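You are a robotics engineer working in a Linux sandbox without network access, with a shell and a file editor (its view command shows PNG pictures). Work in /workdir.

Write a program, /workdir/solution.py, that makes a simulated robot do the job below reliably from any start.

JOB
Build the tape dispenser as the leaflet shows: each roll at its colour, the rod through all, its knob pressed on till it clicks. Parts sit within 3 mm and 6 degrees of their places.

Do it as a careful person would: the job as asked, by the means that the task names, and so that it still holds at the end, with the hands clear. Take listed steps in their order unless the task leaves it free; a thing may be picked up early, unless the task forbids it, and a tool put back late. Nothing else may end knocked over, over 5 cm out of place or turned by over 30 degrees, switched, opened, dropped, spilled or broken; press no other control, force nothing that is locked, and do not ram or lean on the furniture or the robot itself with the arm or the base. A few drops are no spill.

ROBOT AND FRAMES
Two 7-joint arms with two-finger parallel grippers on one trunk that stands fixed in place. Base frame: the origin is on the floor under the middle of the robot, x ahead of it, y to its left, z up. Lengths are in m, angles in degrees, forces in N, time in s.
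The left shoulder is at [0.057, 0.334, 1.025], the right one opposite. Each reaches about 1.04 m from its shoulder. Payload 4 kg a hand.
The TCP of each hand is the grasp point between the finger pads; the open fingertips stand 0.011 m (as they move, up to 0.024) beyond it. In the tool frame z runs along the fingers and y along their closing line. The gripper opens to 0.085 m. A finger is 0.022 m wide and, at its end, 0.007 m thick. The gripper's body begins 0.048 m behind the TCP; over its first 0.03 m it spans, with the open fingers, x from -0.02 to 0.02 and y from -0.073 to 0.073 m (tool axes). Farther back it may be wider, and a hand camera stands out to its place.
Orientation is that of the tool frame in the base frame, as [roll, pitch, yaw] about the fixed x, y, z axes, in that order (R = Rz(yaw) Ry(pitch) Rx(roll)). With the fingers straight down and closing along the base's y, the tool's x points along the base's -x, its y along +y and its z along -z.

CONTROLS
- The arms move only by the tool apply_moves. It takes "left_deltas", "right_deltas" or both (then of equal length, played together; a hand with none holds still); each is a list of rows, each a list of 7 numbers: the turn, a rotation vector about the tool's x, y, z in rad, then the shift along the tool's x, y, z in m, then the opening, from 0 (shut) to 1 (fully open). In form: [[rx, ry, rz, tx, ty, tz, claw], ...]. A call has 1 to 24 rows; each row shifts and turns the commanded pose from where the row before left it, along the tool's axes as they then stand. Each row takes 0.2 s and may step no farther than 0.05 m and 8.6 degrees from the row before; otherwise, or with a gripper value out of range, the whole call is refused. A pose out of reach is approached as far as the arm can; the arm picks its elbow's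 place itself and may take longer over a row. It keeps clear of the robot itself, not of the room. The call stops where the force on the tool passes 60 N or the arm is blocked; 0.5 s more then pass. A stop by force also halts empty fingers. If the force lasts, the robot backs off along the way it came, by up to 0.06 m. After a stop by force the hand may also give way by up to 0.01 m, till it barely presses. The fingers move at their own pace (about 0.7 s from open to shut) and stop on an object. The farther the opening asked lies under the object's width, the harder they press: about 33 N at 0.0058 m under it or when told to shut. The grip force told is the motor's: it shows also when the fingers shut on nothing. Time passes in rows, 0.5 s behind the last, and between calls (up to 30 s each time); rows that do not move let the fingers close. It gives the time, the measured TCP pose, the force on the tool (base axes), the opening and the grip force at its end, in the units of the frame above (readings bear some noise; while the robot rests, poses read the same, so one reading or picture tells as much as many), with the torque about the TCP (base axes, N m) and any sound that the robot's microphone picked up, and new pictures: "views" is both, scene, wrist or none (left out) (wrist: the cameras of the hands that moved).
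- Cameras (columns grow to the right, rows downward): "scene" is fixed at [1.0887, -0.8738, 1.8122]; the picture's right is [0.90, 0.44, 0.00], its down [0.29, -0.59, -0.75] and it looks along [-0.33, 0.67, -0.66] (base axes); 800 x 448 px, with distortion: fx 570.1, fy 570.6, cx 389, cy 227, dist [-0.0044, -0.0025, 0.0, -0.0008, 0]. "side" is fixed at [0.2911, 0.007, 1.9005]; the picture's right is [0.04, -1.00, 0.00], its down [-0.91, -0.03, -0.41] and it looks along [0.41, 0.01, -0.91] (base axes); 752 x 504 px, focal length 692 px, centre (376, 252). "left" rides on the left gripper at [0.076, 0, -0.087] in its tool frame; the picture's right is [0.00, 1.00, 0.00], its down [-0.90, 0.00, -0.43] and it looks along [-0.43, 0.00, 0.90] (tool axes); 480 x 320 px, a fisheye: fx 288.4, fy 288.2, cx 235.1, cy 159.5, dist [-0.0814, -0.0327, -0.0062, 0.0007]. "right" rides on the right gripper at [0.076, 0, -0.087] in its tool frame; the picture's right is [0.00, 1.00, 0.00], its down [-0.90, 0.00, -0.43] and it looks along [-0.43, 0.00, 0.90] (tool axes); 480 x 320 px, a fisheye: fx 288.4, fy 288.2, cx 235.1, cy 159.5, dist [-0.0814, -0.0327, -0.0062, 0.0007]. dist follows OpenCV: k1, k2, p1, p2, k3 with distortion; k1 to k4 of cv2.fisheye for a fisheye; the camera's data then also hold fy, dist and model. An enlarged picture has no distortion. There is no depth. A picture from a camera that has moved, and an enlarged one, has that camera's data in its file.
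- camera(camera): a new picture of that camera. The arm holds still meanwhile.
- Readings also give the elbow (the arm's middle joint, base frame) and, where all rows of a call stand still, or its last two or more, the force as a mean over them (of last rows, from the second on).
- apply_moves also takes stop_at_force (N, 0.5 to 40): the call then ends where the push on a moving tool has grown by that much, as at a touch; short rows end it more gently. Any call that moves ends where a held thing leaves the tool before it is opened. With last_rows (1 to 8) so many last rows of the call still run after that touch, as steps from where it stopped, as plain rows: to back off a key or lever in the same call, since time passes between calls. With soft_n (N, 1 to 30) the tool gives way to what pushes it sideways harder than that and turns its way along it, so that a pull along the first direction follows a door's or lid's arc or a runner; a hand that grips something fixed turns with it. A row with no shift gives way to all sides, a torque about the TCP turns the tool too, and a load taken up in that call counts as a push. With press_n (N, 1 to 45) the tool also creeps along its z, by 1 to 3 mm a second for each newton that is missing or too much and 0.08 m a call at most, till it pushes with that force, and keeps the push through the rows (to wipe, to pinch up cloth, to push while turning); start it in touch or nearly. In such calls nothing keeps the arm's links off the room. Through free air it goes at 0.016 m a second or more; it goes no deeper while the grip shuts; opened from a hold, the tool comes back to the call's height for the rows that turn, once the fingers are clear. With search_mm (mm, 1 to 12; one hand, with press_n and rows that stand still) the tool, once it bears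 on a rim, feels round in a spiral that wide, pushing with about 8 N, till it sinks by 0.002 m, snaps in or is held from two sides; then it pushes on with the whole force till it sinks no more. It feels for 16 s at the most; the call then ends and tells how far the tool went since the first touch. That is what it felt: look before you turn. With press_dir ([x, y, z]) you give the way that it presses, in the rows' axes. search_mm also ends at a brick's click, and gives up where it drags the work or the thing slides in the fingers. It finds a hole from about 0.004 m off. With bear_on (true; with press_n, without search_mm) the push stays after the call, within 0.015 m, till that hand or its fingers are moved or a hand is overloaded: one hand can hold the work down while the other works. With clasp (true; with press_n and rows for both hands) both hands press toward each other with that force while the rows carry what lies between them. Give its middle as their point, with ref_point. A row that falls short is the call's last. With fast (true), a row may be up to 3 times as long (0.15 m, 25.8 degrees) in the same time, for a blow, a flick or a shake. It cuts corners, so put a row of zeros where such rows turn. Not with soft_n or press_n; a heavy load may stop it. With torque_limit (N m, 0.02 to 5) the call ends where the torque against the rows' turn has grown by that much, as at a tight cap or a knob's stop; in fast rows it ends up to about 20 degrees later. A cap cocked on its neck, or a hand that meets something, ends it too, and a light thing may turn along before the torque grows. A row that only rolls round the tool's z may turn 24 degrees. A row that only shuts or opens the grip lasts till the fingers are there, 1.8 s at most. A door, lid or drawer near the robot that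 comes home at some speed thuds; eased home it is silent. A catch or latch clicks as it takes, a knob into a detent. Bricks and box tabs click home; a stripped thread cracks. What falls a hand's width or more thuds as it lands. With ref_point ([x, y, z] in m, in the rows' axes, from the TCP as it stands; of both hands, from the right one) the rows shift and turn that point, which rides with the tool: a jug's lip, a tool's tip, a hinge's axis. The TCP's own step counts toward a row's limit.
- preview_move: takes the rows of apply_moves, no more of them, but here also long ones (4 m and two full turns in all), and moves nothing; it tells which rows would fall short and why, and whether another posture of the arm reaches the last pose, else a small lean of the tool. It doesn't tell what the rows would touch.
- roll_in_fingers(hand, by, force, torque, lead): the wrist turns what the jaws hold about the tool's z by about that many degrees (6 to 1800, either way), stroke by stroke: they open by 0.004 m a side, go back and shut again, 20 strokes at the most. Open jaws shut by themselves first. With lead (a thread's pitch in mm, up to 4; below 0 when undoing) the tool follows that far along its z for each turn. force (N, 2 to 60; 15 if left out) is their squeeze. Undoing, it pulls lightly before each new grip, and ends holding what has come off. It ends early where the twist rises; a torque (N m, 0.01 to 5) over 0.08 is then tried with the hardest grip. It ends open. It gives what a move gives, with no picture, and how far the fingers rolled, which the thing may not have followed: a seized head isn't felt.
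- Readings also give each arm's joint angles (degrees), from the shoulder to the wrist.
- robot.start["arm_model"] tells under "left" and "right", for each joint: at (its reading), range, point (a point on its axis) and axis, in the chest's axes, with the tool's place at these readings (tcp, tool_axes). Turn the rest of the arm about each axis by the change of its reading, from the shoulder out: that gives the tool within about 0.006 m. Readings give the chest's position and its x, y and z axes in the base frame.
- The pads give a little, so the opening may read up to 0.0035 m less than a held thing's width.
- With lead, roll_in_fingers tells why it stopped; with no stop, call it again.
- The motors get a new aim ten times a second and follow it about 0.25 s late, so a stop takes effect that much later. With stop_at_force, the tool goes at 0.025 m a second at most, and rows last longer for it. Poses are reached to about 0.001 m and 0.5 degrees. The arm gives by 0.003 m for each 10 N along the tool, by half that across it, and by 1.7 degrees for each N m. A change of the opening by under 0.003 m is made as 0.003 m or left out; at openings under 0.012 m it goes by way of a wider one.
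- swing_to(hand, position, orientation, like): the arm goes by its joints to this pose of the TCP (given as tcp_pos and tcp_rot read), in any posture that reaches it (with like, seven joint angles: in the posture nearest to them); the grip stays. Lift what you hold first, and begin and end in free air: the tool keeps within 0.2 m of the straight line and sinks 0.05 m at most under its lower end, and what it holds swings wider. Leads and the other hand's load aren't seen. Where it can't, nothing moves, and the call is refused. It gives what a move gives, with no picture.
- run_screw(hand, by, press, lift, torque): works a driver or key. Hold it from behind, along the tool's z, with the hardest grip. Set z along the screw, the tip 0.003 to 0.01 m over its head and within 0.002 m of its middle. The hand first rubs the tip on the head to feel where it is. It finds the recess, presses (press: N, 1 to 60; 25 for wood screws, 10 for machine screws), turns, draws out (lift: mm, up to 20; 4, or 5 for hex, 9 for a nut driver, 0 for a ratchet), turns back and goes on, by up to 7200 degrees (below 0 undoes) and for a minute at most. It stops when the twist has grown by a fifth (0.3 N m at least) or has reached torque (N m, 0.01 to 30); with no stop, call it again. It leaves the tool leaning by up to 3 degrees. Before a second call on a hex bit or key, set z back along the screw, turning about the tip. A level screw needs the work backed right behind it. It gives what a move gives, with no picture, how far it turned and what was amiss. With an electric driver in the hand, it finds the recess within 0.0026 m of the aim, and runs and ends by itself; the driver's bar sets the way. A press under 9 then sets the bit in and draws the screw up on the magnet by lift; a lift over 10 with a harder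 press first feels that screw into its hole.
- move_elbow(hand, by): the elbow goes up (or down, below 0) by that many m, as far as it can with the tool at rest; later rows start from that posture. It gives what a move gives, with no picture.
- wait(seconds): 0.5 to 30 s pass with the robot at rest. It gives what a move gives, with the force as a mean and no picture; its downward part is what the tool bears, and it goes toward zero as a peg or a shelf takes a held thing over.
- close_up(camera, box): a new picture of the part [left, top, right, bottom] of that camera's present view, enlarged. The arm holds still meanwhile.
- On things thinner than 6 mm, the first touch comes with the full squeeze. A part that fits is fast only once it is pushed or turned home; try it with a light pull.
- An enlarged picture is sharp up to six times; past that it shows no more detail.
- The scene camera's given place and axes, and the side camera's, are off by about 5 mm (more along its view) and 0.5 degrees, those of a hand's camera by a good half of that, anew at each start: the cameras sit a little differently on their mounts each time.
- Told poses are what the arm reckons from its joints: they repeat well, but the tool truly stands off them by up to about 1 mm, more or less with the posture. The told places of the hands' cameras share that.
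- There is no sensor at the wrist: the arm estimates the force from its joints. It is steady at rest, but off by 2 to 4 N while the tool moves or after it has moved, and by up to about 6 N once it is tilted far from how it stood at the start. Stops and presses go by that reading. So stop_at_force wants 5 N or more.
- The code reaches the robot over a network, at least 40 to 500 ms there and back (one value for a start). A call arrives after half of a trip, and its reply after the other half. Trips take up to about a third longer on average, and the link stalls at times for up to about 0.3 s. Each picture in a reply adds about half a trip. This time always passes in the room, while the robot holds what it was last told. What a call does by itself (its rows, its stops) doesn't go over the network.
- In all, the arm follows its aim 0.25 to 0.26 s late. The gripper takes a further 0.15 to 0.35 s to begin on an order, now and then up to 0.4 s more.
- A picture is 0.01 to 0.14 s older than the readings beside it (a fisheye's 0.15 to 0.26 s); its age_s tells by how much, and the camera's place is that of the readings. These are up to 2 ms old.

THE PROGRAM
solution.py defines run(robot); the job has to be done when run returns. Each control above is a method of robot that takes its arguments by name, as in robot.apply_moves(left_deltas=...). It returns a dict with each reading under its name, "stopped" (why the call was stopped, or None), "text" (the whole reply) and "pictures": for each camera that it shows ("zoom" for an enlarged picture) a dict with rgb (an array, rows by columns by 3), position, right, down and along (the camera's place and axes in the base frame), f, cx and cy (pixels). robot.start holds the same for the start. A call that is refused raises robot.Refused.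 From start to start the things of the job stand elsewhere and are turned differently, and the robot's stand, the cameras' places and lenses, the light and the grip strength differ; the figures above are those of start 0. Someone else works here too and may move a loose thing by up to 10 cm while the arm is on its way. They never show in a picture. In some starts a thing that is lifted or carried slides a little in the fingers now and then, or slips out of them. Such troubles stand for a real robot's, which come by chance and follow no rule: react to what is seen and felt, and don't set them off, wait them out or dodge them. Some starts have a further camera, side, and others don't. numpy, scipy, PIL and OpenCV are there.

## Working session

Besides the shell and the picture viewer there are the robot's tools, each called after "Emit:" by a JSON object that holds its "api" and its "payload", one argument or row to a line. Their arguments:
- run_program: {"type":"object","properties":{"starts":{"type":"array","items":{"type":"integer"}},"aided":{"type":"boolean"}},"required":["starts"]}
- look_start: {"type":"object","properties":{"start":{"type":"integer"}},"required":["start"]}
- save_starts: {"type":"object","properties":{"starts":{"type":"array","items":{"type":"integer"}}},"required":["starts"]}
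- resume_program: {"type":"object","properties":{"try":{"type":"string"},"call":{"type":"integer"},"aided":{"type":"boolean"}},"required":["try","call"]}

Start 0 reads:
time: 0.0
left_tcp_pos: [0.3175, 0.5651, 1.0845]
left_tcp_rot: [180.0, 0.0, 180.0]
left_contact_force: [0.0, 0.0, 0.0]
left_ft_torque: [0.0, 0.0, 0.0]
left_grip_width: 0.0853
left_grip_force: 0.0
left_joint angles: [-37.1, 5.0, 6.2, 94.1, -0.6, 80.9, -136.6]
left_elbow: [0.0869, 0.357, 1.444]
right_tcp_pos: [0.4109, -0.2073, 1.079]
right_tcp_rot: [180.0, 0.1, 179.9]
right_contact_force: [0.0, 0.0, 0.0]
right_ft_torque: [0.0, 0.0, 0.0]
right_grip_width: 0.0853
right_grip_force: 0.0
right_joint angles: [-32.6, 21.3, -72.6, 89.7, 20.4, 83.9, 138.9]
right_elbow: [0.1782, -0.4169, 1.4189]
chest position: [0.0, 0.0001, 1.0248]
chest axes: [[1.0, -0.0004, 0.0], [0.0004, 1.0, 0.0], [0.0, 0.0, 1.0]]
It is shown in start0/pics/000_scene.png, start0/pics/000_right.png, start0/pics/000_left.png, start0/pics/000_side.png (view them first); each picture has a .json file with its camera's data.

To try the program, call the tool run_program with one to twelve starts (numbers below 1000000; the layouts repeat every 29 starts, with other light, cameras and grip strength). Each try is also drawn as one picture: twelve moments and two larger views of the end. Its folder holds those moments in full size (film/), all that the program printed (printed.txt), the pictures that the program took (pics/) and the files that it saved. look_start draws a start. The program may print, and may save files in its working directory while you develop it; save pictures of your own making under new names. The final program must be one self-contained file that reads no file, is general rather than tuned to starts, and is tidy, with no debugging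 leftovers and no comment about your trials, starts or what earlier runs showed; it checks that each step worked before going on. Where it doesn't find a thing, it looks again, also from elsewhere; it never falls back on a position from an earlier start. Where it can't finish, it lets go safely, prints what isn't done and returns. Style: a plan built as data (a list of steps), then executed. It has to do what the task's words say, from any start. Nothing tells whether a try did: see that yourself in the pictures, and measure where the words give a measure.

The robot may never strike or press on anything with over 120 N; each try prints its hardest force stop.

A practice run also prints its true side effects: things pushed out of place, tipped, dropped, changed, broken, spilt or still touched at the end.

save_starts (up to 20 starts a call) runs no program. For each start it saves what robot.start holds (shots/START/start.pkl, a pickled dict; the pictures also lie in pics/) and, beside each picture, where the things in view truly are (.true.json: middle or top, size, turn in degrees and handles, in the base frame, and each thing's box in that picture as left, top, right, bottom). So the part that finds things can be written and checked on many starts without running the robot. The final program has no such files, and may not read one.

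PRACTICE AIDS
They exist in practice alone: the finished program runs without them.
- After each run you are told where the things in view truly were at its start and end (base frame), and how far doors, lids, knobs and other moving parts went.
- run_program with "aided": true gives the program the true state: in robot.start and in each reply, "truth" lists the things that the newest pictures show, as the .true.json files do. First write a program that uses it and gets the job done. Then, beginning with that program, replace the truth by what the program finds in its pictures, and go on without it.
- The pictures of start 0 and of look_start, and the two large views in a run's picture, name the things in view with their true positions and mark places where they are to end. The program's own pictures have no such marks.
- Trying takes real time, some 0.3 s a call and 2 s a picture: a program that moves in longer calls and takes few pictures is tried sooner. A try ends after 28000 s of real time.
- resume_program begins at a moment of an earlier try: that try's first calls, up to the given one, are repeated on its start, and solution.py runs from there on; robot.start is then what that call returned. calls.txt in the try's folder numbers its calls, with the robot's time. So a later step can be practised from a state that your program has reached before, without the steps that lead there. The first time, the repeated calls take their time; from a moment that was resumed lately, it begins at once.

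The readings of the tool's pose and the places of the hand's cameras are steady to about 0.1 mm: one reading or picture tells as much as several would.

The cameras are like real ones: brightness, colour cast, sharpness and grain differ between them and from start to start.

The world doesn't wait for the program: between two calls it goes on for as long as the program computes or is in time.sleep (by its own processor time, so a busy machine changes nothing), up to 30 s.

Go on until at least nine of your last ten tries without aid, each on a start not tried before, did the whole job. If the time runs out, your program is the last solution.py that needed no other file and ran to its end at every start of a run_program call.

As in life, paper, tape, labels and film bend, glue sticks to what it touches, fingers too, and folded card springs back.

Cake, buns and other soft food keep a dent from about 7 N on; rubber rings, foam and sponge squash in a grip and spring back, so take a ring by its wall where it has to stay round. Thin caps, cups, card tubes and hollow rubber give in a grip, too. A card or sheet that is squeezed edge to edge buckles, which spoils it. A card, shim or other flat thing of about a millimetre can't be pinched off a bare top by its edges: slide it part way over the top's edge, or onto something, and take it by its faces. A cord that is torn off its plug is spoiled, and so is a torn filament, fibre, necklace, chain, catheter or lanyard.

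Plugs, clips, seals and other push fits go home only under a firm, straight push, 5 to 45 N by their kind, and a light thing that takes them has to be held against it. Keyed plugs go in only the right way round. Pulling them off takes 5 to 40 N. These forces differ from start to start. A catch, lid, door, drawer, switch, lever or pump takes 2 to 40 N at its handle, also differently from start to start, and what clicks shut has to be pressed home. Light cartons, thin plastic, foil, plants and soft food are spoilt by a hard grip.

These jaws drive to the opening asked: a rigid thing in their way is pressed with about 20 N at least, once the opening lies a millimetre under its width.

```bash
cd /workdir; ls -laR . | head -50; cat start0/pics/*.json
```

```text
.:
total 16
drwxr-xr-x  4 agent agent 4096 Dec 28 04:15 .
drwxr-xr-x 22 root  root  4096 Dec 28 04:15 ..
drwxr-xr-x  2 agent agent 4096 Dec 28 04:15 pics
drwxr-xr-x  3 agent agent 4096 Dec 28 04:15 start0

./pics:
total 8
drwxr-xr-x 2 agent agent 4096 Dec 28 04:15 .
drwxr-xr-x 4 agent agent 4096 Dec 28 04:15 ..

./start0:
total 12
drwxr-xr-x 3 agent agent 4096 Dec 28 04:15 .
drwxr-xr-x 4 agent agent 4096 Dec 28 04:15 ..
drwxr-xr-x 2 agent agent 4096 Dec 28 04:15 pics

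./start0/pics:
total 1516
drwxr-xr-x 2 agent agent   4096 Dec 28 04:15 .
drwxr-xr-x 3 agent agent   4096 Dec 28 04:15 ..
-rw-r--r-- 1 agent agent    274 Jan  1  1970 000_left.json
-rw-r--r-- 1 agent agent 219565 Jan  1  1970 000_left.png
-rw-r--r-- 1 agent agent    272 Jan  1  1970 000_right.json
-rw-r--r-- 1 agent agent 248771 Jan  1  1970 000_right.png
-rw-r--r-- 1 agent agent    274 Jan  1  1970 000_scene.json
-rw-r--r-- 1 agent agent 525313 Jan  1  1970 000_scene.png
-rw-r--r-- 1 agent agent    196 Jan  1  1970 000_side.json
-rw-r--r-- 1 agent agent 528049 Jan  1  1970 000_side.png
{"position": [0.2413, 0.5662, 1.1714], "right": [0.0008, 1.0, 0.0001], "down": [0.9029, -0.0007, 0.4298], "along": [0.4298, -0.0002, -0.9029], "f": 288.4, "cx": 235.1, "cy": 159.5, "fy": 288.2, "dist": [-0.0814, -0.0327, -0.0062, 0.0007], "model": "fisheye", "age_s": 0.205}{"position": [0.3352, -0.208, 1.1652], "right": [0.0018, 1.0, 0.0007], "down": [0.9019, -0.0019, 0.432], "along": [0.432, -0.0001, -0.9019], "f": 288.4, "cx": 235.1, "cy": 159.5, "fy": 288.2, "dist": [-0.0814, -0.0327, -0.0062, 0.0007], "model": "fisheye", "age_s": 0.222}{"position": [1.0887, -0.8738, 1.8122], "right": [0.8982, 0.4395, 0.0], "down": [0.2907, -0.594, -0.7501], "along": [-0.3297, 0.6738, -0.6613], "f": 570.1, "cx": 389.0, "cy": 227.0, "fy": 570.6, "dist": [-0.0044, -0.0025, 0.0, -0.0008, 0], "model": "radial", "age_s": 0.026}{"position": [0.2911, 0.007, 1.9005], "right": [0.0352, -0.9994, 0.0], "down": [-0.9095, -0.0321, -0.4145], "along": [0.4142, 0.0146, -0.9101], "f": 692.4, "cx": 376.0, "cy": 252.0, "age_s": 0.02}
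```

View /workdir/start0/pics/000_scene.png

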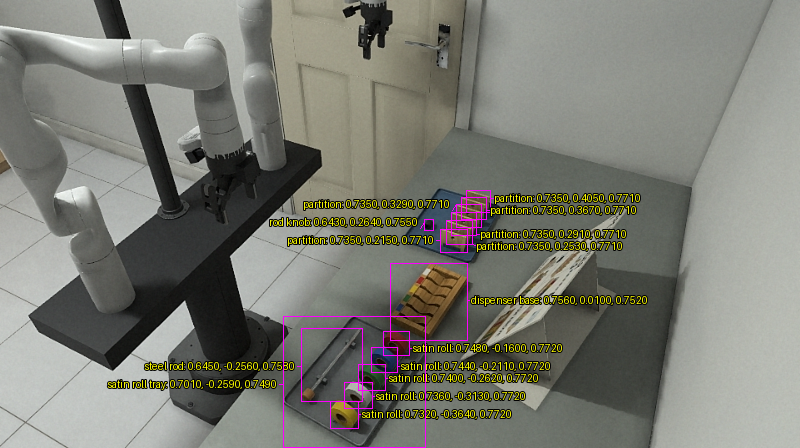

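View /workdir/start0/pics/000_side.png

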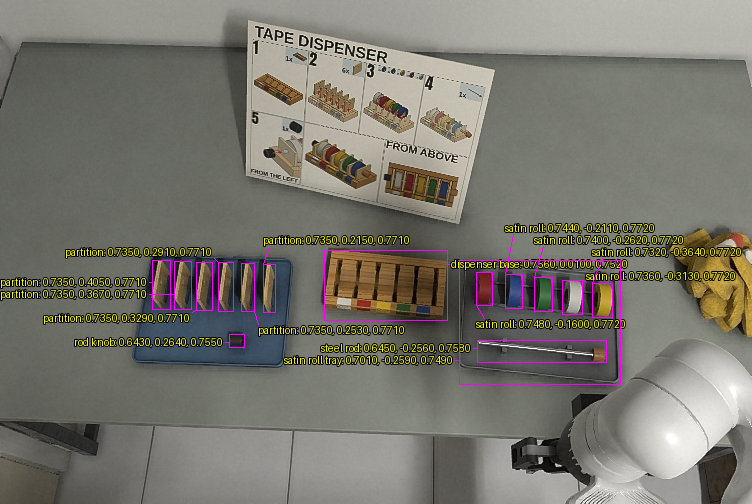

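View /workdir/start0/pics/000_right.png

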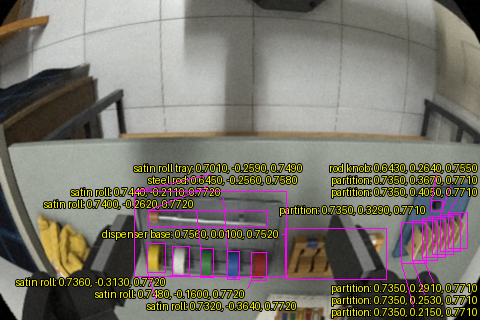

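View /workdir/start0/pics/000_left.png

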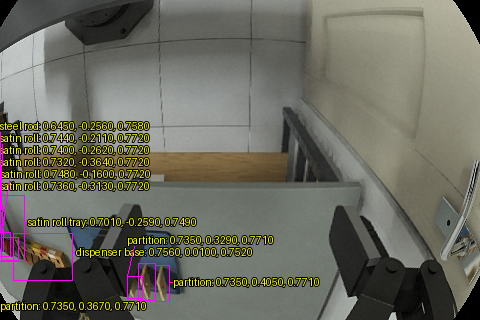

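Emit:
{"api": "save_starts", "payload": {
  "starts": [0,1,2,3,4,5,6,7,8,9,10,11,12,13,14,15,16,17,18,19]
}}

```text
shots/0: start.pkl, pics/000_scene.true.json, pics/000_right.true.json, pics/000_left.true.json, pics/000_side.true.json
shots/1: start.pkl, pics/000_scene.true.json, pics/000_right.true.json, pics/000_left.true.json, pics/000_side.true.json
shots/2: start.pkl, pics/000_scene.true.json, pics/000_right.true.json, pics/000_left.true.json, pics/000_side.true.json
shots/3: start.pkl, pics/000_scene.true.json, pics/000_right.true.json, pics/000_left.true.json, pics/000_side.true.json
shots/4: start.pkl, pics/000_scene.true.json, pics/000_right.true.json, pics/000_left.true.json, pics/000_side.true.json
shots/5: start.pkl, pics/000_scene.true.json, pics/000_right.true.json, pics/000_left.true.json, pics/000_side.true.json
shots/6: start.pkl, pics/000_scene.true.json, pics/000_right.true.json, pics/000_left.true.json, pics/000_side.true.json
shots/7: start.pkl, pics/000_scene.true.json, pics/000_right.true.json, pics/000_left.true.json, pics/000_side.true.json
shots/8: start.pkl, pics/000_scene.true.json, pics/000_right.true.json, pics/000_left.true.json, pics/000_side.true.json
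shots/9: start.pkl, pics/000_scene.true.json, pics/000_right.true.json, pics/000_left.true.json, pics/000_side.true.json
shots/10: start.pkl, pics/000_scene.true.json, pics/000_right.true.json, pics/000_left.true.json, pics/000_side.true.json
shots/11: start.pkl, pics/000_scene.true.json, pics/000_right.true.json, pics/000_left.true.json, pics/000_side.true.json
shots/12: start.pkl, pics/000_scene.true.json, pics/000_right.true.json, pics/000_left.true.json, pics/000_side.true.json
shots/13: start.pkl, pics/000_scene.true.json, pics/000_right.true.json, pics/000_left.true.json, pics/000_side.true.json
shots/14: start.pkl, pics/000_scene.true.json, pics/000_right.true.json, pics/000_left.true.json, pics/000_side.true.json
shots/15: start.pkl, pics/000_scene.true.json, pics/000_right.true.json, pics/000_left.true.json, pics/000_side.true.json
shots/16: start.pkl, pics/000_scene.true.json, pics/000_right.true.json, pics/000_left.true.json, pics/000_side.true.json
shots/17: start.pkl, pics/000_scene.true.json, pics/000_right.true.json, pics/000_left.true.json, pics/000_side.true.json
shots/18: start.pkl, pics/000_scene.true.json, pics/000_right.true.json, pics/000_left.true.json, pics/000_side.true.json
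shots/19: start.pkl, pics/000_scene.true.json, pics/000_right.true.json, pics/000_left.true.json, pics/000_side.true.json
```

```bash
cd /workdir; nproc; free -g; python3 -c "import cv2,scipy,numpy;print(cv2.__version__,scipy.__version__,numpy.__version__)"; python3 --version; pip list 2>/dev/null
```

```text
2
               total        used        free      shared  buff/cache   available
Mem:               3           0           3           0           0           3
Swap:              0           0           0
4.12.0 1.16.1 2.3.5
Python 3.13.15
```

```bash
cd /workdir; ls shots/0 shots/0/pics; cat shots/0/pics/000_side.true.json; echo; python3 -c "
import pickle
d=pickle.load(open('shots/0/start.pkl','rb'))
for k,v in d.items():
    if k=='pictures':
        for c,p in v.items(): print(c,{a:(b if a!='rgb' else b.shape) for a,b in p.items()})
    else: print(k,v)
"
```

```text
shots/0:
pics
start.pkl

shots/0/pics:
000_left.json
000_left.png
000_left.true.json
000_right.json
000_right.png
000_right.true.json
000_scene.json
000_scene.png
000_scene.true.json
000_side.json
000_side.png
000_side.true.json
{"time_s": 0.0, "things": [{"name": "dispenser base", "centre": [0.756, 0.01, 0.752], "size": [0.208, 0.104, 0.024], "yaw": -94.0, "tilt": 0, "foot_top_z": [0.74, 0.764], "box": [324, 250, 447, 320]}, {"name": "partition", "centre": [0.735, 0.405, 0.771], "size": [0.006, 0.07, 0.054], "yaw": -90.0, "tilt": 0, "foot_top_z": [0.744, 0.798], "box": [152, 260, 170, 309]}, {"name": "partition", "centre": [0.735, 0.367, 0.771], "size": [0.006, 0.07, 0.054], "yaw": -90.0, "tilt": 0, "foot_top_z": [0.744, 0.798], "box": [174, 261, 191, 309]}, {"name": "partition", "centre": [0.735, 0.329, 0.771], "size": [0.006, 0.07, 0.054], "yaw": -90.0, "tilt": 0, "foot_top_z": [0.744, 0.798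], "box": [196, 262, 212, 310]}, {"name": "partition", "centre": [0.735, 0.291, 0.771], "size": [0.006, 0.07, 0.054], "yaw": -90.0, "tilt": 0, "foot_top_z": [0.744, 0.798], "box": [218, 262, 233, 311]}, {"name": "partition", "centre": [0.735, 0.253, 0.771], "size": [0.006, 0.07, 0.054], "yaw": -90.0, "tilt": 0, "foot_top_z": [0.744, 0.798], "box": [241, 263, 254, 311]}, {"name": "partition", "centre": [0.735, 0.215, 0.771], "size": [0.006, 0.07, 0.054], "yaw": -90.0, "tilt": 0, "foot_top_z": [0.744, 0.798], "box": [263, 264, 275, 312]}, {"name": "satin roll", "centre": [0.736, -0.313, 0.772], "size": [0.02, 0.056, 0.056], "yaw": -94.0, "tilt": 3, "foot_top_z": [0.743, 0.801], "box": [562, 280, 582, 314]}, {"name": "satin roll", "centre": [0.748, -0.16, 0.772], "size": [0.02, 0.056, 0.056], "yaw": -94.0, "tilt": 3, "foot_top_z": [0.743, 0.801], "box": [476, 272, 492, 305]}, {"name": "satin roll", "centre": [0.732, -0.364, 0.772], "size": [0.02, 0.056, 0.056], "yaw": -94.0, "tilt": 3, "foot_top_z": [0.743, 0.801], "box": [592, 283, 612, 317]}, {"name": "satin roll", "centre": [0.74, -0.262, 0.772], "size": [0.02, 0.056, 0.056], "yaw": -94.0, "tilt": 3, "foot_top_z": [0.743, 0.801], "box": [534, 277, 552, 311]}, {"name": "satin roll", "centre": [0.744, -0.211, 0.772], "size": [0.02, 0.056, 0.056], "yaw": -94.0, "tilt": 3, "foot_top_z": [0.743, 0.801], "box": [505, 274, 522, 308]}, {"name": "steel rod", "centre": [0.645, -0.256, 0.758], "size": [0.022, 0.022, 0.214], "yaw": 176.0, "tilt": 90, "foot_top_z": [0.745, 0.771], "box": [477, 340, 606, 362]}, {"name": "rod knob", "centre": [0.643, 0.264, 0.755], "size": [0.022, 0.022, 0.022], "yaw": 0.0, "tilt": 90, "foot_top_z": [0.743, 0.767], "box": [229, 334, 244, 347]}, {"name": "satin roll tray", "centre": [0.701, -0.259, 0.749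], "size": [0.27, 0.2, 0.019], "yaw": -94.0, "tilt": 0, "foot_top_z": [0.74, 0.759], "box": [459, 260, 620, 384]}]}
stopped None
text time: 0.0
left_tcp_pos: [0.3175, 0.5651, 1.0845]
left_tcp_rot: [180.0, 0.0, 180.0]
left_contact_force: [0.0, 0.0, 0.0]
left_ft_torque: [0.0, 0.0, 0.0]
left_grip_width: 0.0853
left_grip_force: 0.0
left_joint angles: [-37.1, 5.0, 6.2, 94.1, -0.6, 80.9, -136.6]
left_elbow: [0.0869, 0.357, 1.444]
right_tcp_pos: [0.4109, -0.2073, 1.079]
right_tcp_rot: [180.0, 0.1, 179.9]
right_contact_force: [0.0, 0.0, 0.0]
right_ft_torque: [0.0, 0.0, 0.0]
right_grip_width: 0.0853
right_grip_force: 0.0
right_joint angles: [-32.6, 21.3, -72.6, 89.7, 20.4, 83.9, 138.9]
right_elbow: [0.1782, -0.4169, 1.4189]
chest position: [0.0, 0.0001, 1.0248]
chest axes: [[1.0, -0.0004, 0.0], [0.0004, 1.0, 0.0], [0.0, 0.0, 1.0]]
time 0.0
left_tcp_pos [0.3175, 0.5651, 1.0845]
left_tcp_rot [180.0, 0.0, 180.0]
left_contact_force [0.0, 0.0, 0.0]
left_ft_torque [0.0, 0.0, 0.0]
left_grip_width 0.0853
left_grip_force 0.0
left_joint angles [-37.1, 5.0, 6.2, 94.1, -0.6, 80.9, -136.6]
left_elbow [0.0869, 0.357, 1.444]
right_tcp_pos [0.4109, -0.2073, 1.079]
right_tcp_rot [180.0, 0.1, 179.9]
right_contact_force [0.0, 0.0, 0.0]
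right_ft_torque [0.0, 0.0, 0.0]
right_grip_width 0.0853
right_grip_force 0.0
right_joint angles [-32.6, 21.3, -72.6, 89.7, 20.4, 83.9, 138.9]
right_elbow [0.1782, -0.4169, 1.4189]
chest position [0.0, 0.0001, 1.0248]
chest axes [[1.0, -0.0004, 0.0], [0.0004, 1.0, 0.0], [0.0, 0.0, 1.0]]
scene {'position': array([ 1.0887, -0.8738,  1.8122]), 'right': array([0.8982, 0.4395, 0.    ]), 'down': array([ 0.2907, -0.594 , -0.7501]), 'along': array([-0.3297,  0.6738, -0.6613]), 'f': 570.1, 'cx': 389.0, 'cy': 227.0, 'fy': 570.6, 'dist': array([-0.0044, -0.0025,  0.    , -0.0008,  0.    ]), 'model': 'radial', 'age_s': 0.026, 'rgb': (448, 800, 3)}
right {'position': array([ 0.3352, -0.208 ,  1.1652]), 'right': array([1.8e-03, 1.0e+00, 7.0e-04]), 'down': array([ 0.9019, -0.0019,  0.432 ]), 'along': array([ 4.320e-01, -1.000e-04, -9.019e-01]), 'f': 288.4, 'cx': 235.1, 'cy': 159.5, 'fy': 288.2, 'dist': array([-0.0814, -0.0327, -0.0062,  0.0007]), 'model': 'fisheye', 'age_s': 0.222, 'rgb': (320, 480, 3)}
left {'position': array([0.2413, 0.5662, 1.1714]), 'right': array([8.e-04, 1.e+00, 1.e-04]), 'down': array([ 9.029e-01, -7.000e-04,  4.298e-01]), 'along': array([ 4.298e-01, -2.000e-04, -9.029e-01]), 'f': 288.4, 'cx': 235.1, 'cy': 159.5, 'fy': 288.2, 'dist': array([-0.0814, -0.0327, -0.0062,  0.0007]), 'model': 'fisheye', 'age_s': 0.205, 'rgb': (320, 480, 3)}
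side {'position': array([0.2911, 0.007 , 1.9005]), 'right': array([ 0.0352, -0.9994,  0.    ]), 'down': array([-0.9095, -0.0321, -0.4145]), 'along': array([ 0.4142,  0.0146, -0.9101]), 'f': 692.4, 'cx': 376.0, 'cy': 252.0, 'age_s': 0.02, 'rgb': (504, 752, 3)}
arm_model {'left': {'at': [-37.09, 5.05, 6.18, 94.11, -0.56, 80.88, -136.65], 'range': [[-175.0, 175.0], [-126.0, 126.0], [-175.0, 175.0], [2.0, 145.0], [-175.0, 175.0], [-117.0, 117.0], [-175.0, 175.0]], 'point': [[0.06, 0.33, -0.1284], [0.0568, 0.3343, 0.0], [0.0677, 0.3505, 0.2096], [0.0868, 0.357, 0.4191], [0.2409, 0.4936, 0.3859], [0.317, 0.5653, 0.3691], [0.3172, 0.5651, 0.2017]], 'axis': [[0.0, 0.0, -1.0], [-0.6031, 0.7977, 0.0], [0.0702, 0.053, 0.9961], [-0.6851, 0.7284, 0.0095], [0.7181, 0.6776, -0.1587], [-0.6863, 0.7273, -0.0002], [0.0, -0.0002, -1.0]], 'slides': [False, False, False, False, False, False, False], 'tcp': [0.3172, 0.5651, 0.0596], 'tool_axes': [[-1.0, 0.0003, 0.0], [0.0003, 1.0, -0.0002], [0.0, -0.0002, -1.0]]}, 'right': {'at': [-32.6, 21.25, -72.59, 89.74, 20.4, 83.9, 138.91], 'range': [[-175.0, 175.0], [-126.0, 126.0], [-175.0, 175.0], [2.0, 145.0], [-175.0, 175.0], [-117.0, 117.0], [-175.0, 175.0]], 'point': [[0.06, -0.33, -0.1284], [0.0571, -0.3345, 0.0], [0.1179, -0.381, 0.1961], [0.1784, -0.4174, 0.3943], [0.3311, -0.2767, 0.3748], [0.4104, -0.2074, 0.3638], [0.4107, -0.2072, 0.1963]], 'axis': [[0.0, 0.0, 1.0], [0.5388, 0.8424, 0.0], [-0.3054, 0.1953, -0.932], [-0.588, 0.7312, 0.3459], [-0.7504, -0.6527, 0.1042], [-0.6564, 0.7544, -0.0008], [-0.0021, -0.0007, 1.0]], 'slides': [False, False, False, False, False, False, False], 'tcp': [0.411, -0.2071, 0.0543], 'tool_axes': [[-1.0, 0.0012, -0.0021], [0.0012, 1.0, 0.0007], [0.0021, 0.0007, -1.0]]}}
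```

Emit:
{"api": "save_starts", "payload": {
  "starts": [20,21,22,23,24,25,26,27,28]
}}

```text
shots/20: start.pkl, pics/000_scene.true.json, pics/000_right.true.json, pics/000_left.true.json, pics/000_side.true.json
shots/21: start.pkl, pics/000_scene.true.json, pics/000_right.true.json, pics/000_left.true.json, pics/000_side.true.json
shots/22: start.pkl, pics/000_scene.true.json, pics/000_right.true.json, pics/000_left.true.json, pics/000_side.true.json
shots/23: start.pkl, pics/000_scene.true.json, pics/000_right.true.json, pics/000_left.true.json, pics/000_side.true.json
shots/24: start.pkl, pics/000_scene.true.json, pics/000_right.true.json, pics/000_left.true.json, pics/000_side.true.json
shots/25: start.pkl, pics/000_scene.true.json, pics/000_right.true.json, pics/000_left.true.json, pics/000_side.true.json
shots/26: start.pkl, pics/000_scene.true.json, pics/000_right.true.json, pics/000_left.true.json, pics/000_side.true.json
shots/27: start.pkl, pics/000_scene.true.json, pics/000_right.true.json, pics/000_left.true.json, pics/000_side.true.json
shots/28: start.pkl, pics/000_scene.true.json, pics/000_right.true.json, pics/000_left.true.json, pics/000_side.true.json
```

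```bash
cd /workdir; mkdir -p tmp; cat > dev_load.py <<'E'
import pickle, json, glob, numpy as np
def load(s):
    d=pickle.load(open(f'/workdir/shots/{s}/start.pkl','rb'))
    th={}
    best=None
    for f in glob.glob(f'/workdir/shots/{s}/pics/*.true.json'):
        t=json.load(open(f))['things']
        for x in t:
            th[(x['name'],tuple(x['centre']))]=x
    return d,list(th.values())
E
python3 -c "
from dev_load import *
import cv2
for s in range(29):
    d,t=load(s)
    print(s,list(d['pictures']),'chest',d['chest position'],'L',d['left_tcp_pos'],'R',d['right_tcp_pos'], d['pictures']['scene']['position'], d['pictures']['scene']['rgb'].shape)
    for n in sorted(set(x['name'] for x in t)):
        xs=[x for x in t if x['name']==n]
        xs.sort(key=lambda x:x['centre'][1])
        print('    ',n,len(xs),xs[0]['centre'],xs[-1]['centre'] if len(xs)>1 else '',xs[0]['size'],xs[0]['yaw'],xs[0]['tilt'])
" > tmp/all.txt; head -c 14000 tmp/all.txt
```

```text
0 ['scene', 'right', 'left', 'side'] chest [0.0, 0.0001, 1.0248] L [0.3175, 0.5651, 1.0845] R [0.4109, -0.2073, 1.079] [ 1.0887 -0.8738  1.8122] (448, 800, 3)
     dispenser base 1 [0.756, 0.01, 0.752]  [0.208, 0.104, 0.024] -94.0 0
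     partition 6 [0.735, 0.215, 0.771] [0.735, 0.405, 0.771] [0.006, 0.07, 0.054] -90.0 0
     rod knob 1 [0.643, 0.264, 0.755]  [0.022, 0.022, 0.022] 0.0 90
     satin roll 5 [0.732, -0.364, 0.772] [0.748, -0.16, 0.772] [0.02, 0.056, 0.056] -94.0 3
     satin roll tray 1 [0.701, -0.259, 0.749]  [0.27, 0.2, 0.019] -94.0 0
     steel rod 1 [0.645, -0.256, 0.758]  [0.022, 0.022, 0.214] 176.0 90
1 ['scene', 'right', 'left', 'side'] chest [-0.0, -0.0001, 1.0247] L [0.4782, 0.2584, 1.0465] R [0.5332, -0.1051, 0.995] [0.9836 0.7538 1.4738] (448, 800, 3)
     dispenser base 1 [0.721, 0.155, 0.752]  [0.208, 0.104, 0.024] -87.0 0
     partition 6 [0.714, 0.317, 0.771] [0.712, 0.507, 0.771] [0.006, 0.07, 0.054] -89.0 0
     partition tray 1 [0.678, 0.411, 0.748]  [0.26, 0.2, 0.016] -89.0 0
     rod knob 1 [0.622, 0.365, 0.755]  [0.022, 0.022, 0.022] 1.0 90
     satin roll 5 [0.727, -0.236, 0.772] [0.748, -0.033, 0.772] [0.02, 0.056, 0.056] -96.0 3
     satin roll tray 1 [0.699, -0.131, 0.749]  [0.27, 0.2, 0.019] -96.0 0
     steel rod 1 [0.643, -0.126, 0.758]  [0.022, 0.022, 0.214] 174.0 90
2 ['scene', 'right', 'left', 'side'] chest [-0.0001, 0.0001, 1.0247] L [0.4665, 0.2786, 1.0839] R [0.5277, -0.1283, 0.991] [1.04   0.7244 1.3689] (448, 800, 3)
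     dispenser base 1 [0.775, 0.095, 0.752]  [0.208, 0.104, 0.024] -85.0 0
     partition 6 [0.695, 0.27, 0.771] [0.705, 0.46, 0.771] [0.006, 0.07, 0.054] -93.0 0
     partition tray 1 [0.665, 0.367, 0.748]  [0.26, 0.2, 0.016] -93.0 0
     rod knob 1 [0.606, 0.324, 0.755]  [0.022, 0.022, 0.022] -3.0 90
     satin roll 5 [0.741, -0.281, 0.772] [0.707, -0.08, 0.772] [0.02, 0.056, 0.056] -81.0 3
     satin roll tray 1 [0.686, -0.187, 0.749]  [0.27, 0.2, 0.019] -81.0 0
     steel rod 1 [0.63, -0.197, 0.758]  [0.022, 0.022, 0.214] -171.0 90
3 ['scene', 'right', 'left', 'side'] chest [-0.0001, -0.0001, 1.0247] L [0.462, 0.2868, 1.0783] R [0.3308, -0.5488, 1.0642] [ 0.1753 -0.4405  1.7843] (448, 800, 3)
     dispenser base 1 [0.744, 0.101, 0.752]  [0.208, 0.104, 0.024] -97.0 0
     partition 6 [0.692, 0.269, 0.771] [0.716, 0.457, 0.771] [0.006, 0.07, 0.054] -97.0 0
     partition tray 1 [0.669, 0.367, 0.748]  [0.26, 0.2, 0.016] -97.0 0
     rod knob 1 [0.607, 0.329, 0.755]  [0.022, 0.022, 0.022] -7.0 90
     satin roll 5 [0.721, -0.277, 0.772] [0.719, -0.073, 0.772] [0.02, 0.056, 0.056] -89.0 3
     steel rod 1 [0.625, -0.177, 0.758]  [0.022, 0.022, 0.214] -179.0 90
4 ['scene', 'right', 'left', 'side'] chest [0.0002, -0.0, 1.0249] L [0.4248, 0.6329, 1.0488] R [0.4899, -0.236, 1.0003] [ 0.5713 -0.793   1.4476] (448, 800, 3)
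     dispenser base 1 [0.77, -0.009, 0.752]  [0.208, 0.104, 0.024] -80.0 0
     partition 6 [0.735, 0.165, 0.771] [0.735, 0.355, 0.771] [0.006, 0.07, 0.054] -90.0 0
     rod knob 1 [0.643, 0.214, 0.755]  [0.022, 0.022, 0.022] 0.0 90
     satin roll 5 [0.72, -0.397, 0.772] [0.757, -0.196, 0.772] [0.02, 0.056, 0.056] -101.0 3
     satin roll tray 1 [0.701, -0.289, 0.749]  [0.27, 0.2, 0.019] -101.0 0
     steel rod 1 [0.645, -0.28, 0.758]  [0.022, 0.022, 0.214] 169.0 90
5 ['scene', 'right', 'left', 'side'] chest [0.0001, 0.0001, 1.0249] L [0.5142, 0.1754, 1.0209] R [0.4956, -0.2233, 1.0499] [0.5928 0.6063 1.5344] (448, 800, 3)
     dispenser base 1 [0.766, -0.003, 0.752]  [0.208, 0.104, 0.024] -77.0 0
     partition 6 [0.731, 0.169, 0.771] [0.739, 0.359, 0.771] [0.006, 0.07, 0.054] -92.0 0
     partition tray 1 [0.7, 0.265, 0.748]  [0.26, 0.2, 0.016] -92.0 0
     rod knob 1 [0.642, 0.221, 0.755]  [0.022, 0.022, 0.022] -2.0 90
     satin roll 5 [0.725, -0.383, 0.772] [0.698, -0.18, 0.772] [0.02, 0.056, 0.056] -83.0 3
     satin roll tray 1 [0.673, -0.286, 0.749]  [0.27, 0.2, 0.019] -83.0 0
     steel rod 1 [0.617, -0.295, 0.758]  [0.022, 0.022, 0.214] -173.0 90
6 ['scene', 'right', 'left', 'side'] chest [-0.0001, 0.0, 1.0248] L [0.4865, 0.2418, 1.0757] R [0.5351, -0.2434, 0.9877] [0.9803 0.6457 1.5082] (448, 800, 3)
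     dispenser base 1 [0.776, 0.036, 0.752]  [0.208, 0.104, 0.024] -95.0 0
     partition 6 [0.762, 0.211, 0.771] [0.773, 0.401, 0.771] [0.006, 0.07, 0.054] -93.0 0
     partition tray 1 [0.733, 0.308, 0.748]  [0.26, 0.2, 0.016] -93.0 0
     rod knob 1 [0.674, 0.265, 0.755]  [0.022, 0.022, 0.022] -3.0 90
     satin roll 5 [0.743, -0.346, 0.772] [0.765, -0.143, 0.772] [0.02, 0.056, 0.056] -96.0 3
     satin roll tray 1 [0.716, -0.24, 0.749]  [0.27, 0.2, 0.019] -96.0 0
     steel rod 1 [0.659, -0.235, 0.758]  [0.022, 0.022, 0.214] 174.0 90
7 ['scene', 'right', 'left', 'side'] chest [0.0, 0.0001, 1.0248] L [0.4266, 0.1703, 1.0882] R [0.496, -0.2217, 1.0309] [ 0.4562 -0.8335  1.8589] (448, 800, 3)
     dispenser base 1 [0.701, -0.009, 0.752]  [0.208, 0.104, 0.024] -88.0 0
     partition 6 [0.702, 0.16, 0.771] [0.719, 0.349, 0.771] [0.006, 0.07, 0.054] -95.0 0
     partition tray 1 [0.676, 0.258, 0.748]  [0.26, 0.2, 0.016] -95.0 0
     rod knob 1 [0.615, 0.217, 0.755]  [0.022, 0.022, 0.022] -5.0 90
     satin roll 5 [0.706, -0.39, 0.772] [0.729, -0.187, 0.772] [0.02, 0.056, 0.056] -97.0 3
     satin roll tray 1 [0.679, -0.284, 0.749]  [0.27, 0.2, 0.019] -97.0 0
     steel rod 1 [0.623, -0.279, 0.758]  [0.022, 0.022, 0.214] 173.0 90
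8 ['scene', 'right', 'left', 'side'] chest [0.0, -0.0001, 1.025] L [0.3786, 0.6785, 1.0096] R [0.5046, -0.2022, 0.999] [ 0.4416 -0.6945  1.4088] (448, 800, 3)
     dispenser base 1 [0.746, 0.105, 0.752]  [0.208, 0.104, 0.024] -89.0 0
     partition 6 [0.729, 0.262, 0.771] [0.727, 0.452, 0.771] [0.006, 0.07, 0.054] -89.0 0
     rod knob 1 [0.637, 0.31, 0.755]  [0.022, 0.022, 0.022] 1.0 90
     satin roll 5 [0.742, -0.291, 0.772] [0.69, -0.094, 0.772] [0.02, 0.056, 0.056] -75.0 3
     satin roll tray 1 [0.679, -0.203, 0.749]  [0.27, 0.2, 0.019] -75.0 0
     steel rod 1 [0.624, -0.218, 0.758]  [0.022, 0.022, 0.214] -165.0 90
9 ['scene', 'right', 'left', 'side'] chest [-0.0002, 0.0, 1.0247] L [0.3522, 0.7022, 0.9926] R [0.4478, -0.6024, 1.0696] [ 0.0878 -0.4098  1.8401] (448, 800, 3)
     dispenser base 1 [0.716, 0.153, 0.752]  [0.208, 0.104, 0.024] -85.0 0
     partition 6 [0.735, 0.315, 0.771] [0.735, 0.505, 0.771] [0.006, 0.07, 0.054] -90.0 0
     rod knob 1 [0.644, 0.364, 0.755]  [0.022, 0.022, 0.022] 0.0 90
     satin roll 5 [0.745, -0.235, 0.772] [0.715, -0.033, 0.772] [0.02, 0.056, 0.056] -82.0 3
     steel rod 1 [0.636, -0.149, 0.758]  [0.022, 0.022, 0.214] -172.0 90
10 ['scene', 'right', 'left', 'side'] chest [-0.0002, -0.0001, 1.0248] L [0.3755, 0.6801, 1.0387] R [0.3292, -0.5508, 1.0592] [0.1371 0.6005 1.809 ] (448, 800, 3)
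     dispenser base 1 [0.744, 0.093, 0.752]  [0.208, 0.104, 0.024] -98.0 0
     partition 6 [0.722, 0.269, 0.771] [0.722, 0.459, 0.771] [0.006, 0.07, 0.054] -90.0 0
     rod knob 1 [0.63, 0.319, 0.755]  [0.022, 0.022, 0.022] 0.0 90
     satin roll 5 [0.739, -0.289, 0.772] [0.732, -0.085, 0.772] [0.02, 0.056, 0.056] -88.0 3
     steel rod 1 [0.641, -0.192, 0.758]  [0.022, 0.022, 0.214] -178.0 90
11 ['scene', 'right', 'left', 'side'] chest [-0.0001, 0.0, 1.0247] L [0.5391, 0.3204, 1.0041] R [0.3312, -0.5486, 1.0535] [ 0.1064 -0.4916  1.7157] (448, 800, 3)
     dispenser base 1 [0.716, 0.099, 0.752]  [0.208, 0.104, 0.024] -81.0 0
     partition 6 [0.724, 0.263, 0.771] [0.728, 0.453, 0.771] [0.006, 0.07, 0.054] -91.0 0
     partition tray 1 [0.691, 0.359, 0.748]  [0.26, 0.2, 0.016] -91.0 0
     rod knob 1 [0.634, 0.314, 0.755]  [0.022, 0.022, 0.022] -1.0 90
     satin roll 5 [0.713, -0.278, 0.772] [0.726, -0.075, 0.772] [0.02, 0.056, 0.056] -94.0 3
     steel rod 1 [0.624, -0.171, 0.758]  [0.022, 0.022, 0.214] 176.0 90
12 ['scene', 'right', 'left', 'side'] chest [-0.0, 0.0001, 1.0248] L [0.376, 0.68, 1.0198] R [0.4305, -0.1625, 1.0738] [0.2595 0.715  1.7068] (448, 800, 3)
     dispenser base 1 [0.745, 0.106, 0.752]  [0.208, 0.104, 0.024] -86.0 0
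     partition 6 [0.735, 0.265, 0.771] [0.735, 0.455, 0.771] [0.006, 0.07, 0.054] -90.0 0
     rod knob 1 [0.643, 0.314, 0.755]  [0.022, 0.022, 0.022] 0.0 90
     satin roll 5 [0.749, -0.285, 0.772] [0.716, -0.083, 0.772] [0.02, 0.056, 0.056] -81.0 3
     satin roll tray 1 [0.694, -0.19, 0.749]  [0.27, 0.2, 0.019] -81.0 0
     steel rod 1 [0.638, -0.201, 0.758]  [0.022, 0.022, 0.214] -171.0 90
13 ['scene', 'right', 'left', 'side'] chest [0.0001, 0.0001, 1.0249] L [0.5261, 0.1376, 1.0222] R [0.4855, -0.2448, 1.0384] [ 0.5248 -0.7936  1.4212] (448, 800, 3)
     dispenser base 1 [0.711, -0.01, 0.752]  [0.208, 0.104, 0.024] -86.0 0
     partition 6 [0.735, 0.165, 0.771] [0.735, 0.355, 0.771] [0.006, 0.07, 0.054] -90.0 0
     partition tray 1 [0.7, 0.26, 0.748]  [0.26, 0.2, 0.016] -90.0 0
     rod knob 1 [0.643, 0.214, 0.755]  [0.022, 0.022, 0.022] 0.0 90
     satin roll 5 [0.736, -0.391, 0.772] [0.721, -0.187, 0.772] [0.02, 0.056, 0.056] -86.0 3
     satin roll tray 1 [0.69, -0.292, 0.749]  [0.27, 0.2, 0.019] -86.0 0
     steel rod 1 [0.634, -0.297, 0.758]  [0.022, 0.022, 0.214] -176.0 90
14 ['scene', 'right', 'left', 'side'] chest [0.0, -0.0001, 1.0247] L [0.5437, 0.3121, 0.9859] R [0.4275, -0.1702, 1.0825] [ 0.3709 -0.6377  1.3875] (448, 800, 3)
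     dispenser base 1 [0.741, 0.074, 0.752]  [0.208, 0.104, 0.024] -98.0 0
     partition 6 [0.708, 0.254, 0.771] [0.697, 0.444, 0.771] [0.006, 0.07, 0.054] -87.0 0
     partition tray 1 [0.668, 0.347, 0.748]  [0.26, 0.2, 0.016] -87.0 0
     rod knob 1 [0.614, 0.298, 0.755]  [0.022, 0.022, 0.022] 3.0 90
     satin roll 5 [0.702, -0.297, 0.772] [0.696, -0.093, 0.772] [0.02, 0.056, 0.056] -88.0 3
     satin roll tray 1 [0.661, -0.196, 0.749]  [0.27, 0.2, 0.019] -88.0 0
     steel rod 1 [0.604, -0.199, 0.758]  [0.022, 0.022, 0.214] -178.0 90
15 ['scene', 'right', 'left', 'side'] chest [-0.0001, 0.0, 1.0248] L [0.5327, 0.3312, 1.0236] R [0.3267, -0.5538, 1.0577] [ 0.4319 -0.7684  1.668 ] (448, 800, 3)
     dispenser base 1 [0.717, 0.07, 0.752]  [0.208, 0.104, 0.024] -81.0 0
     partition 6 [0.722, 0.271, 0.771] [0.673, 0.455, 0.771] [0.006, 0.07, 0.054] -75.0 0
     partition tray 1 [0.664, 0.354, 0.748]  [0.26, 0.2, 0.016] -75.0 0
     rod knob 1 [0.621, 0.295, 0.755]  [0.022, 0.022, 0.022] 15.0 90
     satin roll 5 [0.738, -0.294, 0.772] [0.735, -0.09, 0.772] [0.02, 0.056, 0.056] -89.0 3
     steel rod 1 [0.641, -0.194, 0.758]  [0.022, 0.022, 0.214] -179.0 90
16 ['scene', 'right', 'left', 'side'] chest [-0.0, 0.0001, 1.0249] L [0.2958, 0.5841, 1.0787] R [0.4933, -0.2281, 0.9835] [0.4174 0.7332 1.7231] (448, 800, 3)
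     dispenser base 1 [0.759, 0.084, 0.752]  [0.208, 0.104, 0.024] -88.0 0
     partition 6 [0.718, 0.256, 0.771] [0.713, 0.446, 0.771] [0.006, 0.07, 0.054] -88.0 0
     rod knob 1 [0.625, 0.302, 0.755]  [0.022, 0.022, 0.022] 2.0 90
     satin roll 5 [0.743, -0.289, 0.772] [0.688, -0.092, 0.772] [0.02, 0.056, 0.056] -75.0 3
     satin roll tray 1 [0.678, -0.201, 0.749]  [0.27, 0.2, 0.019] -75.0 0
     steel rod 1 [0.624, -0.217, 0.758]  [0.022, 0.022, 0.214] -165.0 90
17 ['scene', 'right', 'left', 'side'] chest [0.0, -0.0001, 1.0248] L [0.3263, 0.5549, 1.072] R [0.418, -0.1917, 1.084] [0.3023 0.649  1.7247] (448, 800, 3)
     dispenser base 1 [0.723, -0.004, 0.752]  [0.208, 0.104, 0.024] -101.0 0
     partition 6 [0.692, 0.17, 0.771] [0.714, 0.359, 0.771] [0.006, 0.07, 0.054] -97.0 0
     rod knob 1 [0.607, 0.229, 0.755]  [0.022, 0.022, 0.022] -7.0 90
     satin roll 5 [0.704, -0.381, 0.772] [0.723, -0.178, 0.772] [0.02, 0.056, 0.056] -96.0 3
     satin roll tray 1 [0.675, -0.276, 0.749]  [0.27, 0.2, 0.019] -96.0 0
     steel rod 1 [0.619, -0.272, 0.758]  [0.022, 0.022, 0.214] 174.0 90
18 ['scene', 'right', 'left', 'side'] chest [-0.0001, -0.0, 1.0246] L [0.4877, 0.3045, 1.0649] R [0.3314, -0.5487, 1.0699] [ 0.1688 -1.0404  1.7956] (448, 800, 3)
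     dispenser base 1 [0.705, 0.096, 0.752]  [0.208, 0.104, 0.024] -80.0 0
     partition 6 [0.735, 0.263, 0.771] [0.737, 0.453, 0.771] [0.006, 0.07, 0.054] -91.0 0
     partition tray 1 [0.701, 0.358, 0.748]  [0.26, 0.2, 0.016] -91.0 0
     rod knob 1 [0.644, 0.313, 0.755]  [0.022, 0.022, 0.022] -1.0 90
     satin roll 5 [0.717, -0.277, 0.772] [0.73, -0.074, 0.772] [0.02, 0.056, 0.056] -94.0 3
     steel rod 1 [0.628, -0.17, 0.758]  [0.022, 0.022, 0.214] 176.0 90
19 ['scene', 'right', 'left', 'side'] chest [-0.0001, -0.0, 1.0248] L [0.3773, 0.6823, 1.0115] R [0.5064, -0.1975, 1.0473] [ 0.5108 -0.6766  1.4728] (448, 800, 3)
     dispenser base 1 [0.723, 0.109, 0.752]  [0.208, 0.104, 0.024] -91.0 0
     partition 6 [0.735, 0.265, 0.771] [0.735, 0.455, 0.771] [0.006, 0.07, 0.054] -90.0 0
     rod knob 1 [0.643, 0.314, 0.755]  [0.022, 0.022, 0.022] 0.0 90
     satin roll 5 [0.706, -0.296, 0.772] [0.704, -0.092, 0.772] [0.02, 0.056, 0.056] -89.0 3
     satin roll tray 1 [0.666, -0.194, 0.749]  [0.27, 0.2, 0.019] -89.0 0
     steel rod 1 [0.61, -0.196, 0.758]  [0.022, 0.022, 0.214] -179.0 90
20 ['scene', 'right', 'left', 'side'] chest [-0.0001, -0.0001, 1.0248] L [0.5036, 0.204, 1.0083] R [0.3299, -0.5495, 1.0783] [ 0.1283 -0.5117  1.7289] (448, 800, 3)
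     dispenser base 1 [0.721, 0.104, 0.752]  [0.208, 0.104, 0.024] -85.0 0
     partition 6 [0.723, 0.27, 0.771] [0.735, 0.459, 0.771] [0.006, 0.07, 0.054] -93.0 0
     partition tray 1 [0.694, 0.367, 0.748]  [0.26, 0.2, 0.016] -93.0 0
     rod knob 1 [0.635, 0.324, 0.755]  [0.022, 0.022, 0.022] -3.0 90
     satin roll 5 [0.739, -0.292, 0.772] [0.732, -0.088, 0.772] [0.02, 0.056, 0.056] -88.0 3
     steel rod 1 [0.64, -0.194, 0.758]  [0.022, 0.022, 0.214] -178.0 90
21 ['scene', 'right', 'left', 'side'] chest [-0.0001, 0.0001, 1.0248] L [0.3787, 0.6766, 1.0319] R [0.5165, -0.1692, 1.015] [0.1863 0.7289 1.6529] (448, 800, 3)
     dispenser base 1 [0.717, 0.085, 0.752]  [0.208, 0.104, 0.024] -74.0 0
     partition 6 [0.725, 0.264, 0.771] [0.722, 0.454, 0.771] [0.006, 0.07, 0.054] -89.0 0
     rod knob 1 [0.633, 0.312, 0.755]  [0.02Traceback (most recent call last):
  File "<string>", line 10, in <module>
    print('    ',n,len(xs),xs[0]['centre'],xs[-1]['centre'] if len(xs)>1 else '',xs[0]['size'],xs[0]['yaw'],xs[0]['tilt'])
                                                                                 ~~~~~^^^^^^^^
KeyError: 'size'
```

```bash
cd /workdir; python3 -c "
from dev_load import *
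import cv2
for k in range(0,29,12):
    ims=[]
    for s in range(k,k+12):
        if s<29:
            d,t=load(s)
            im=cv2.resize(d['pictures']['scene']['rgb'],(600,336),interpolation=cv2.INTER_AREA).copy()
            cv2.putText(im,str(s),(5,25),0,0.8,(255,255,0),2)
        else: im=np.zeros((336,600,3),np.uint8)
        ims.append(im)
    M=np.vstack([np.hstack(ims[i:i+3]) for i in range(0,12,3)])
    cv2.imwrite(f'tmp/scenes{k}.jpg',M[...,::-1])
"
```

```text
(no output)
```

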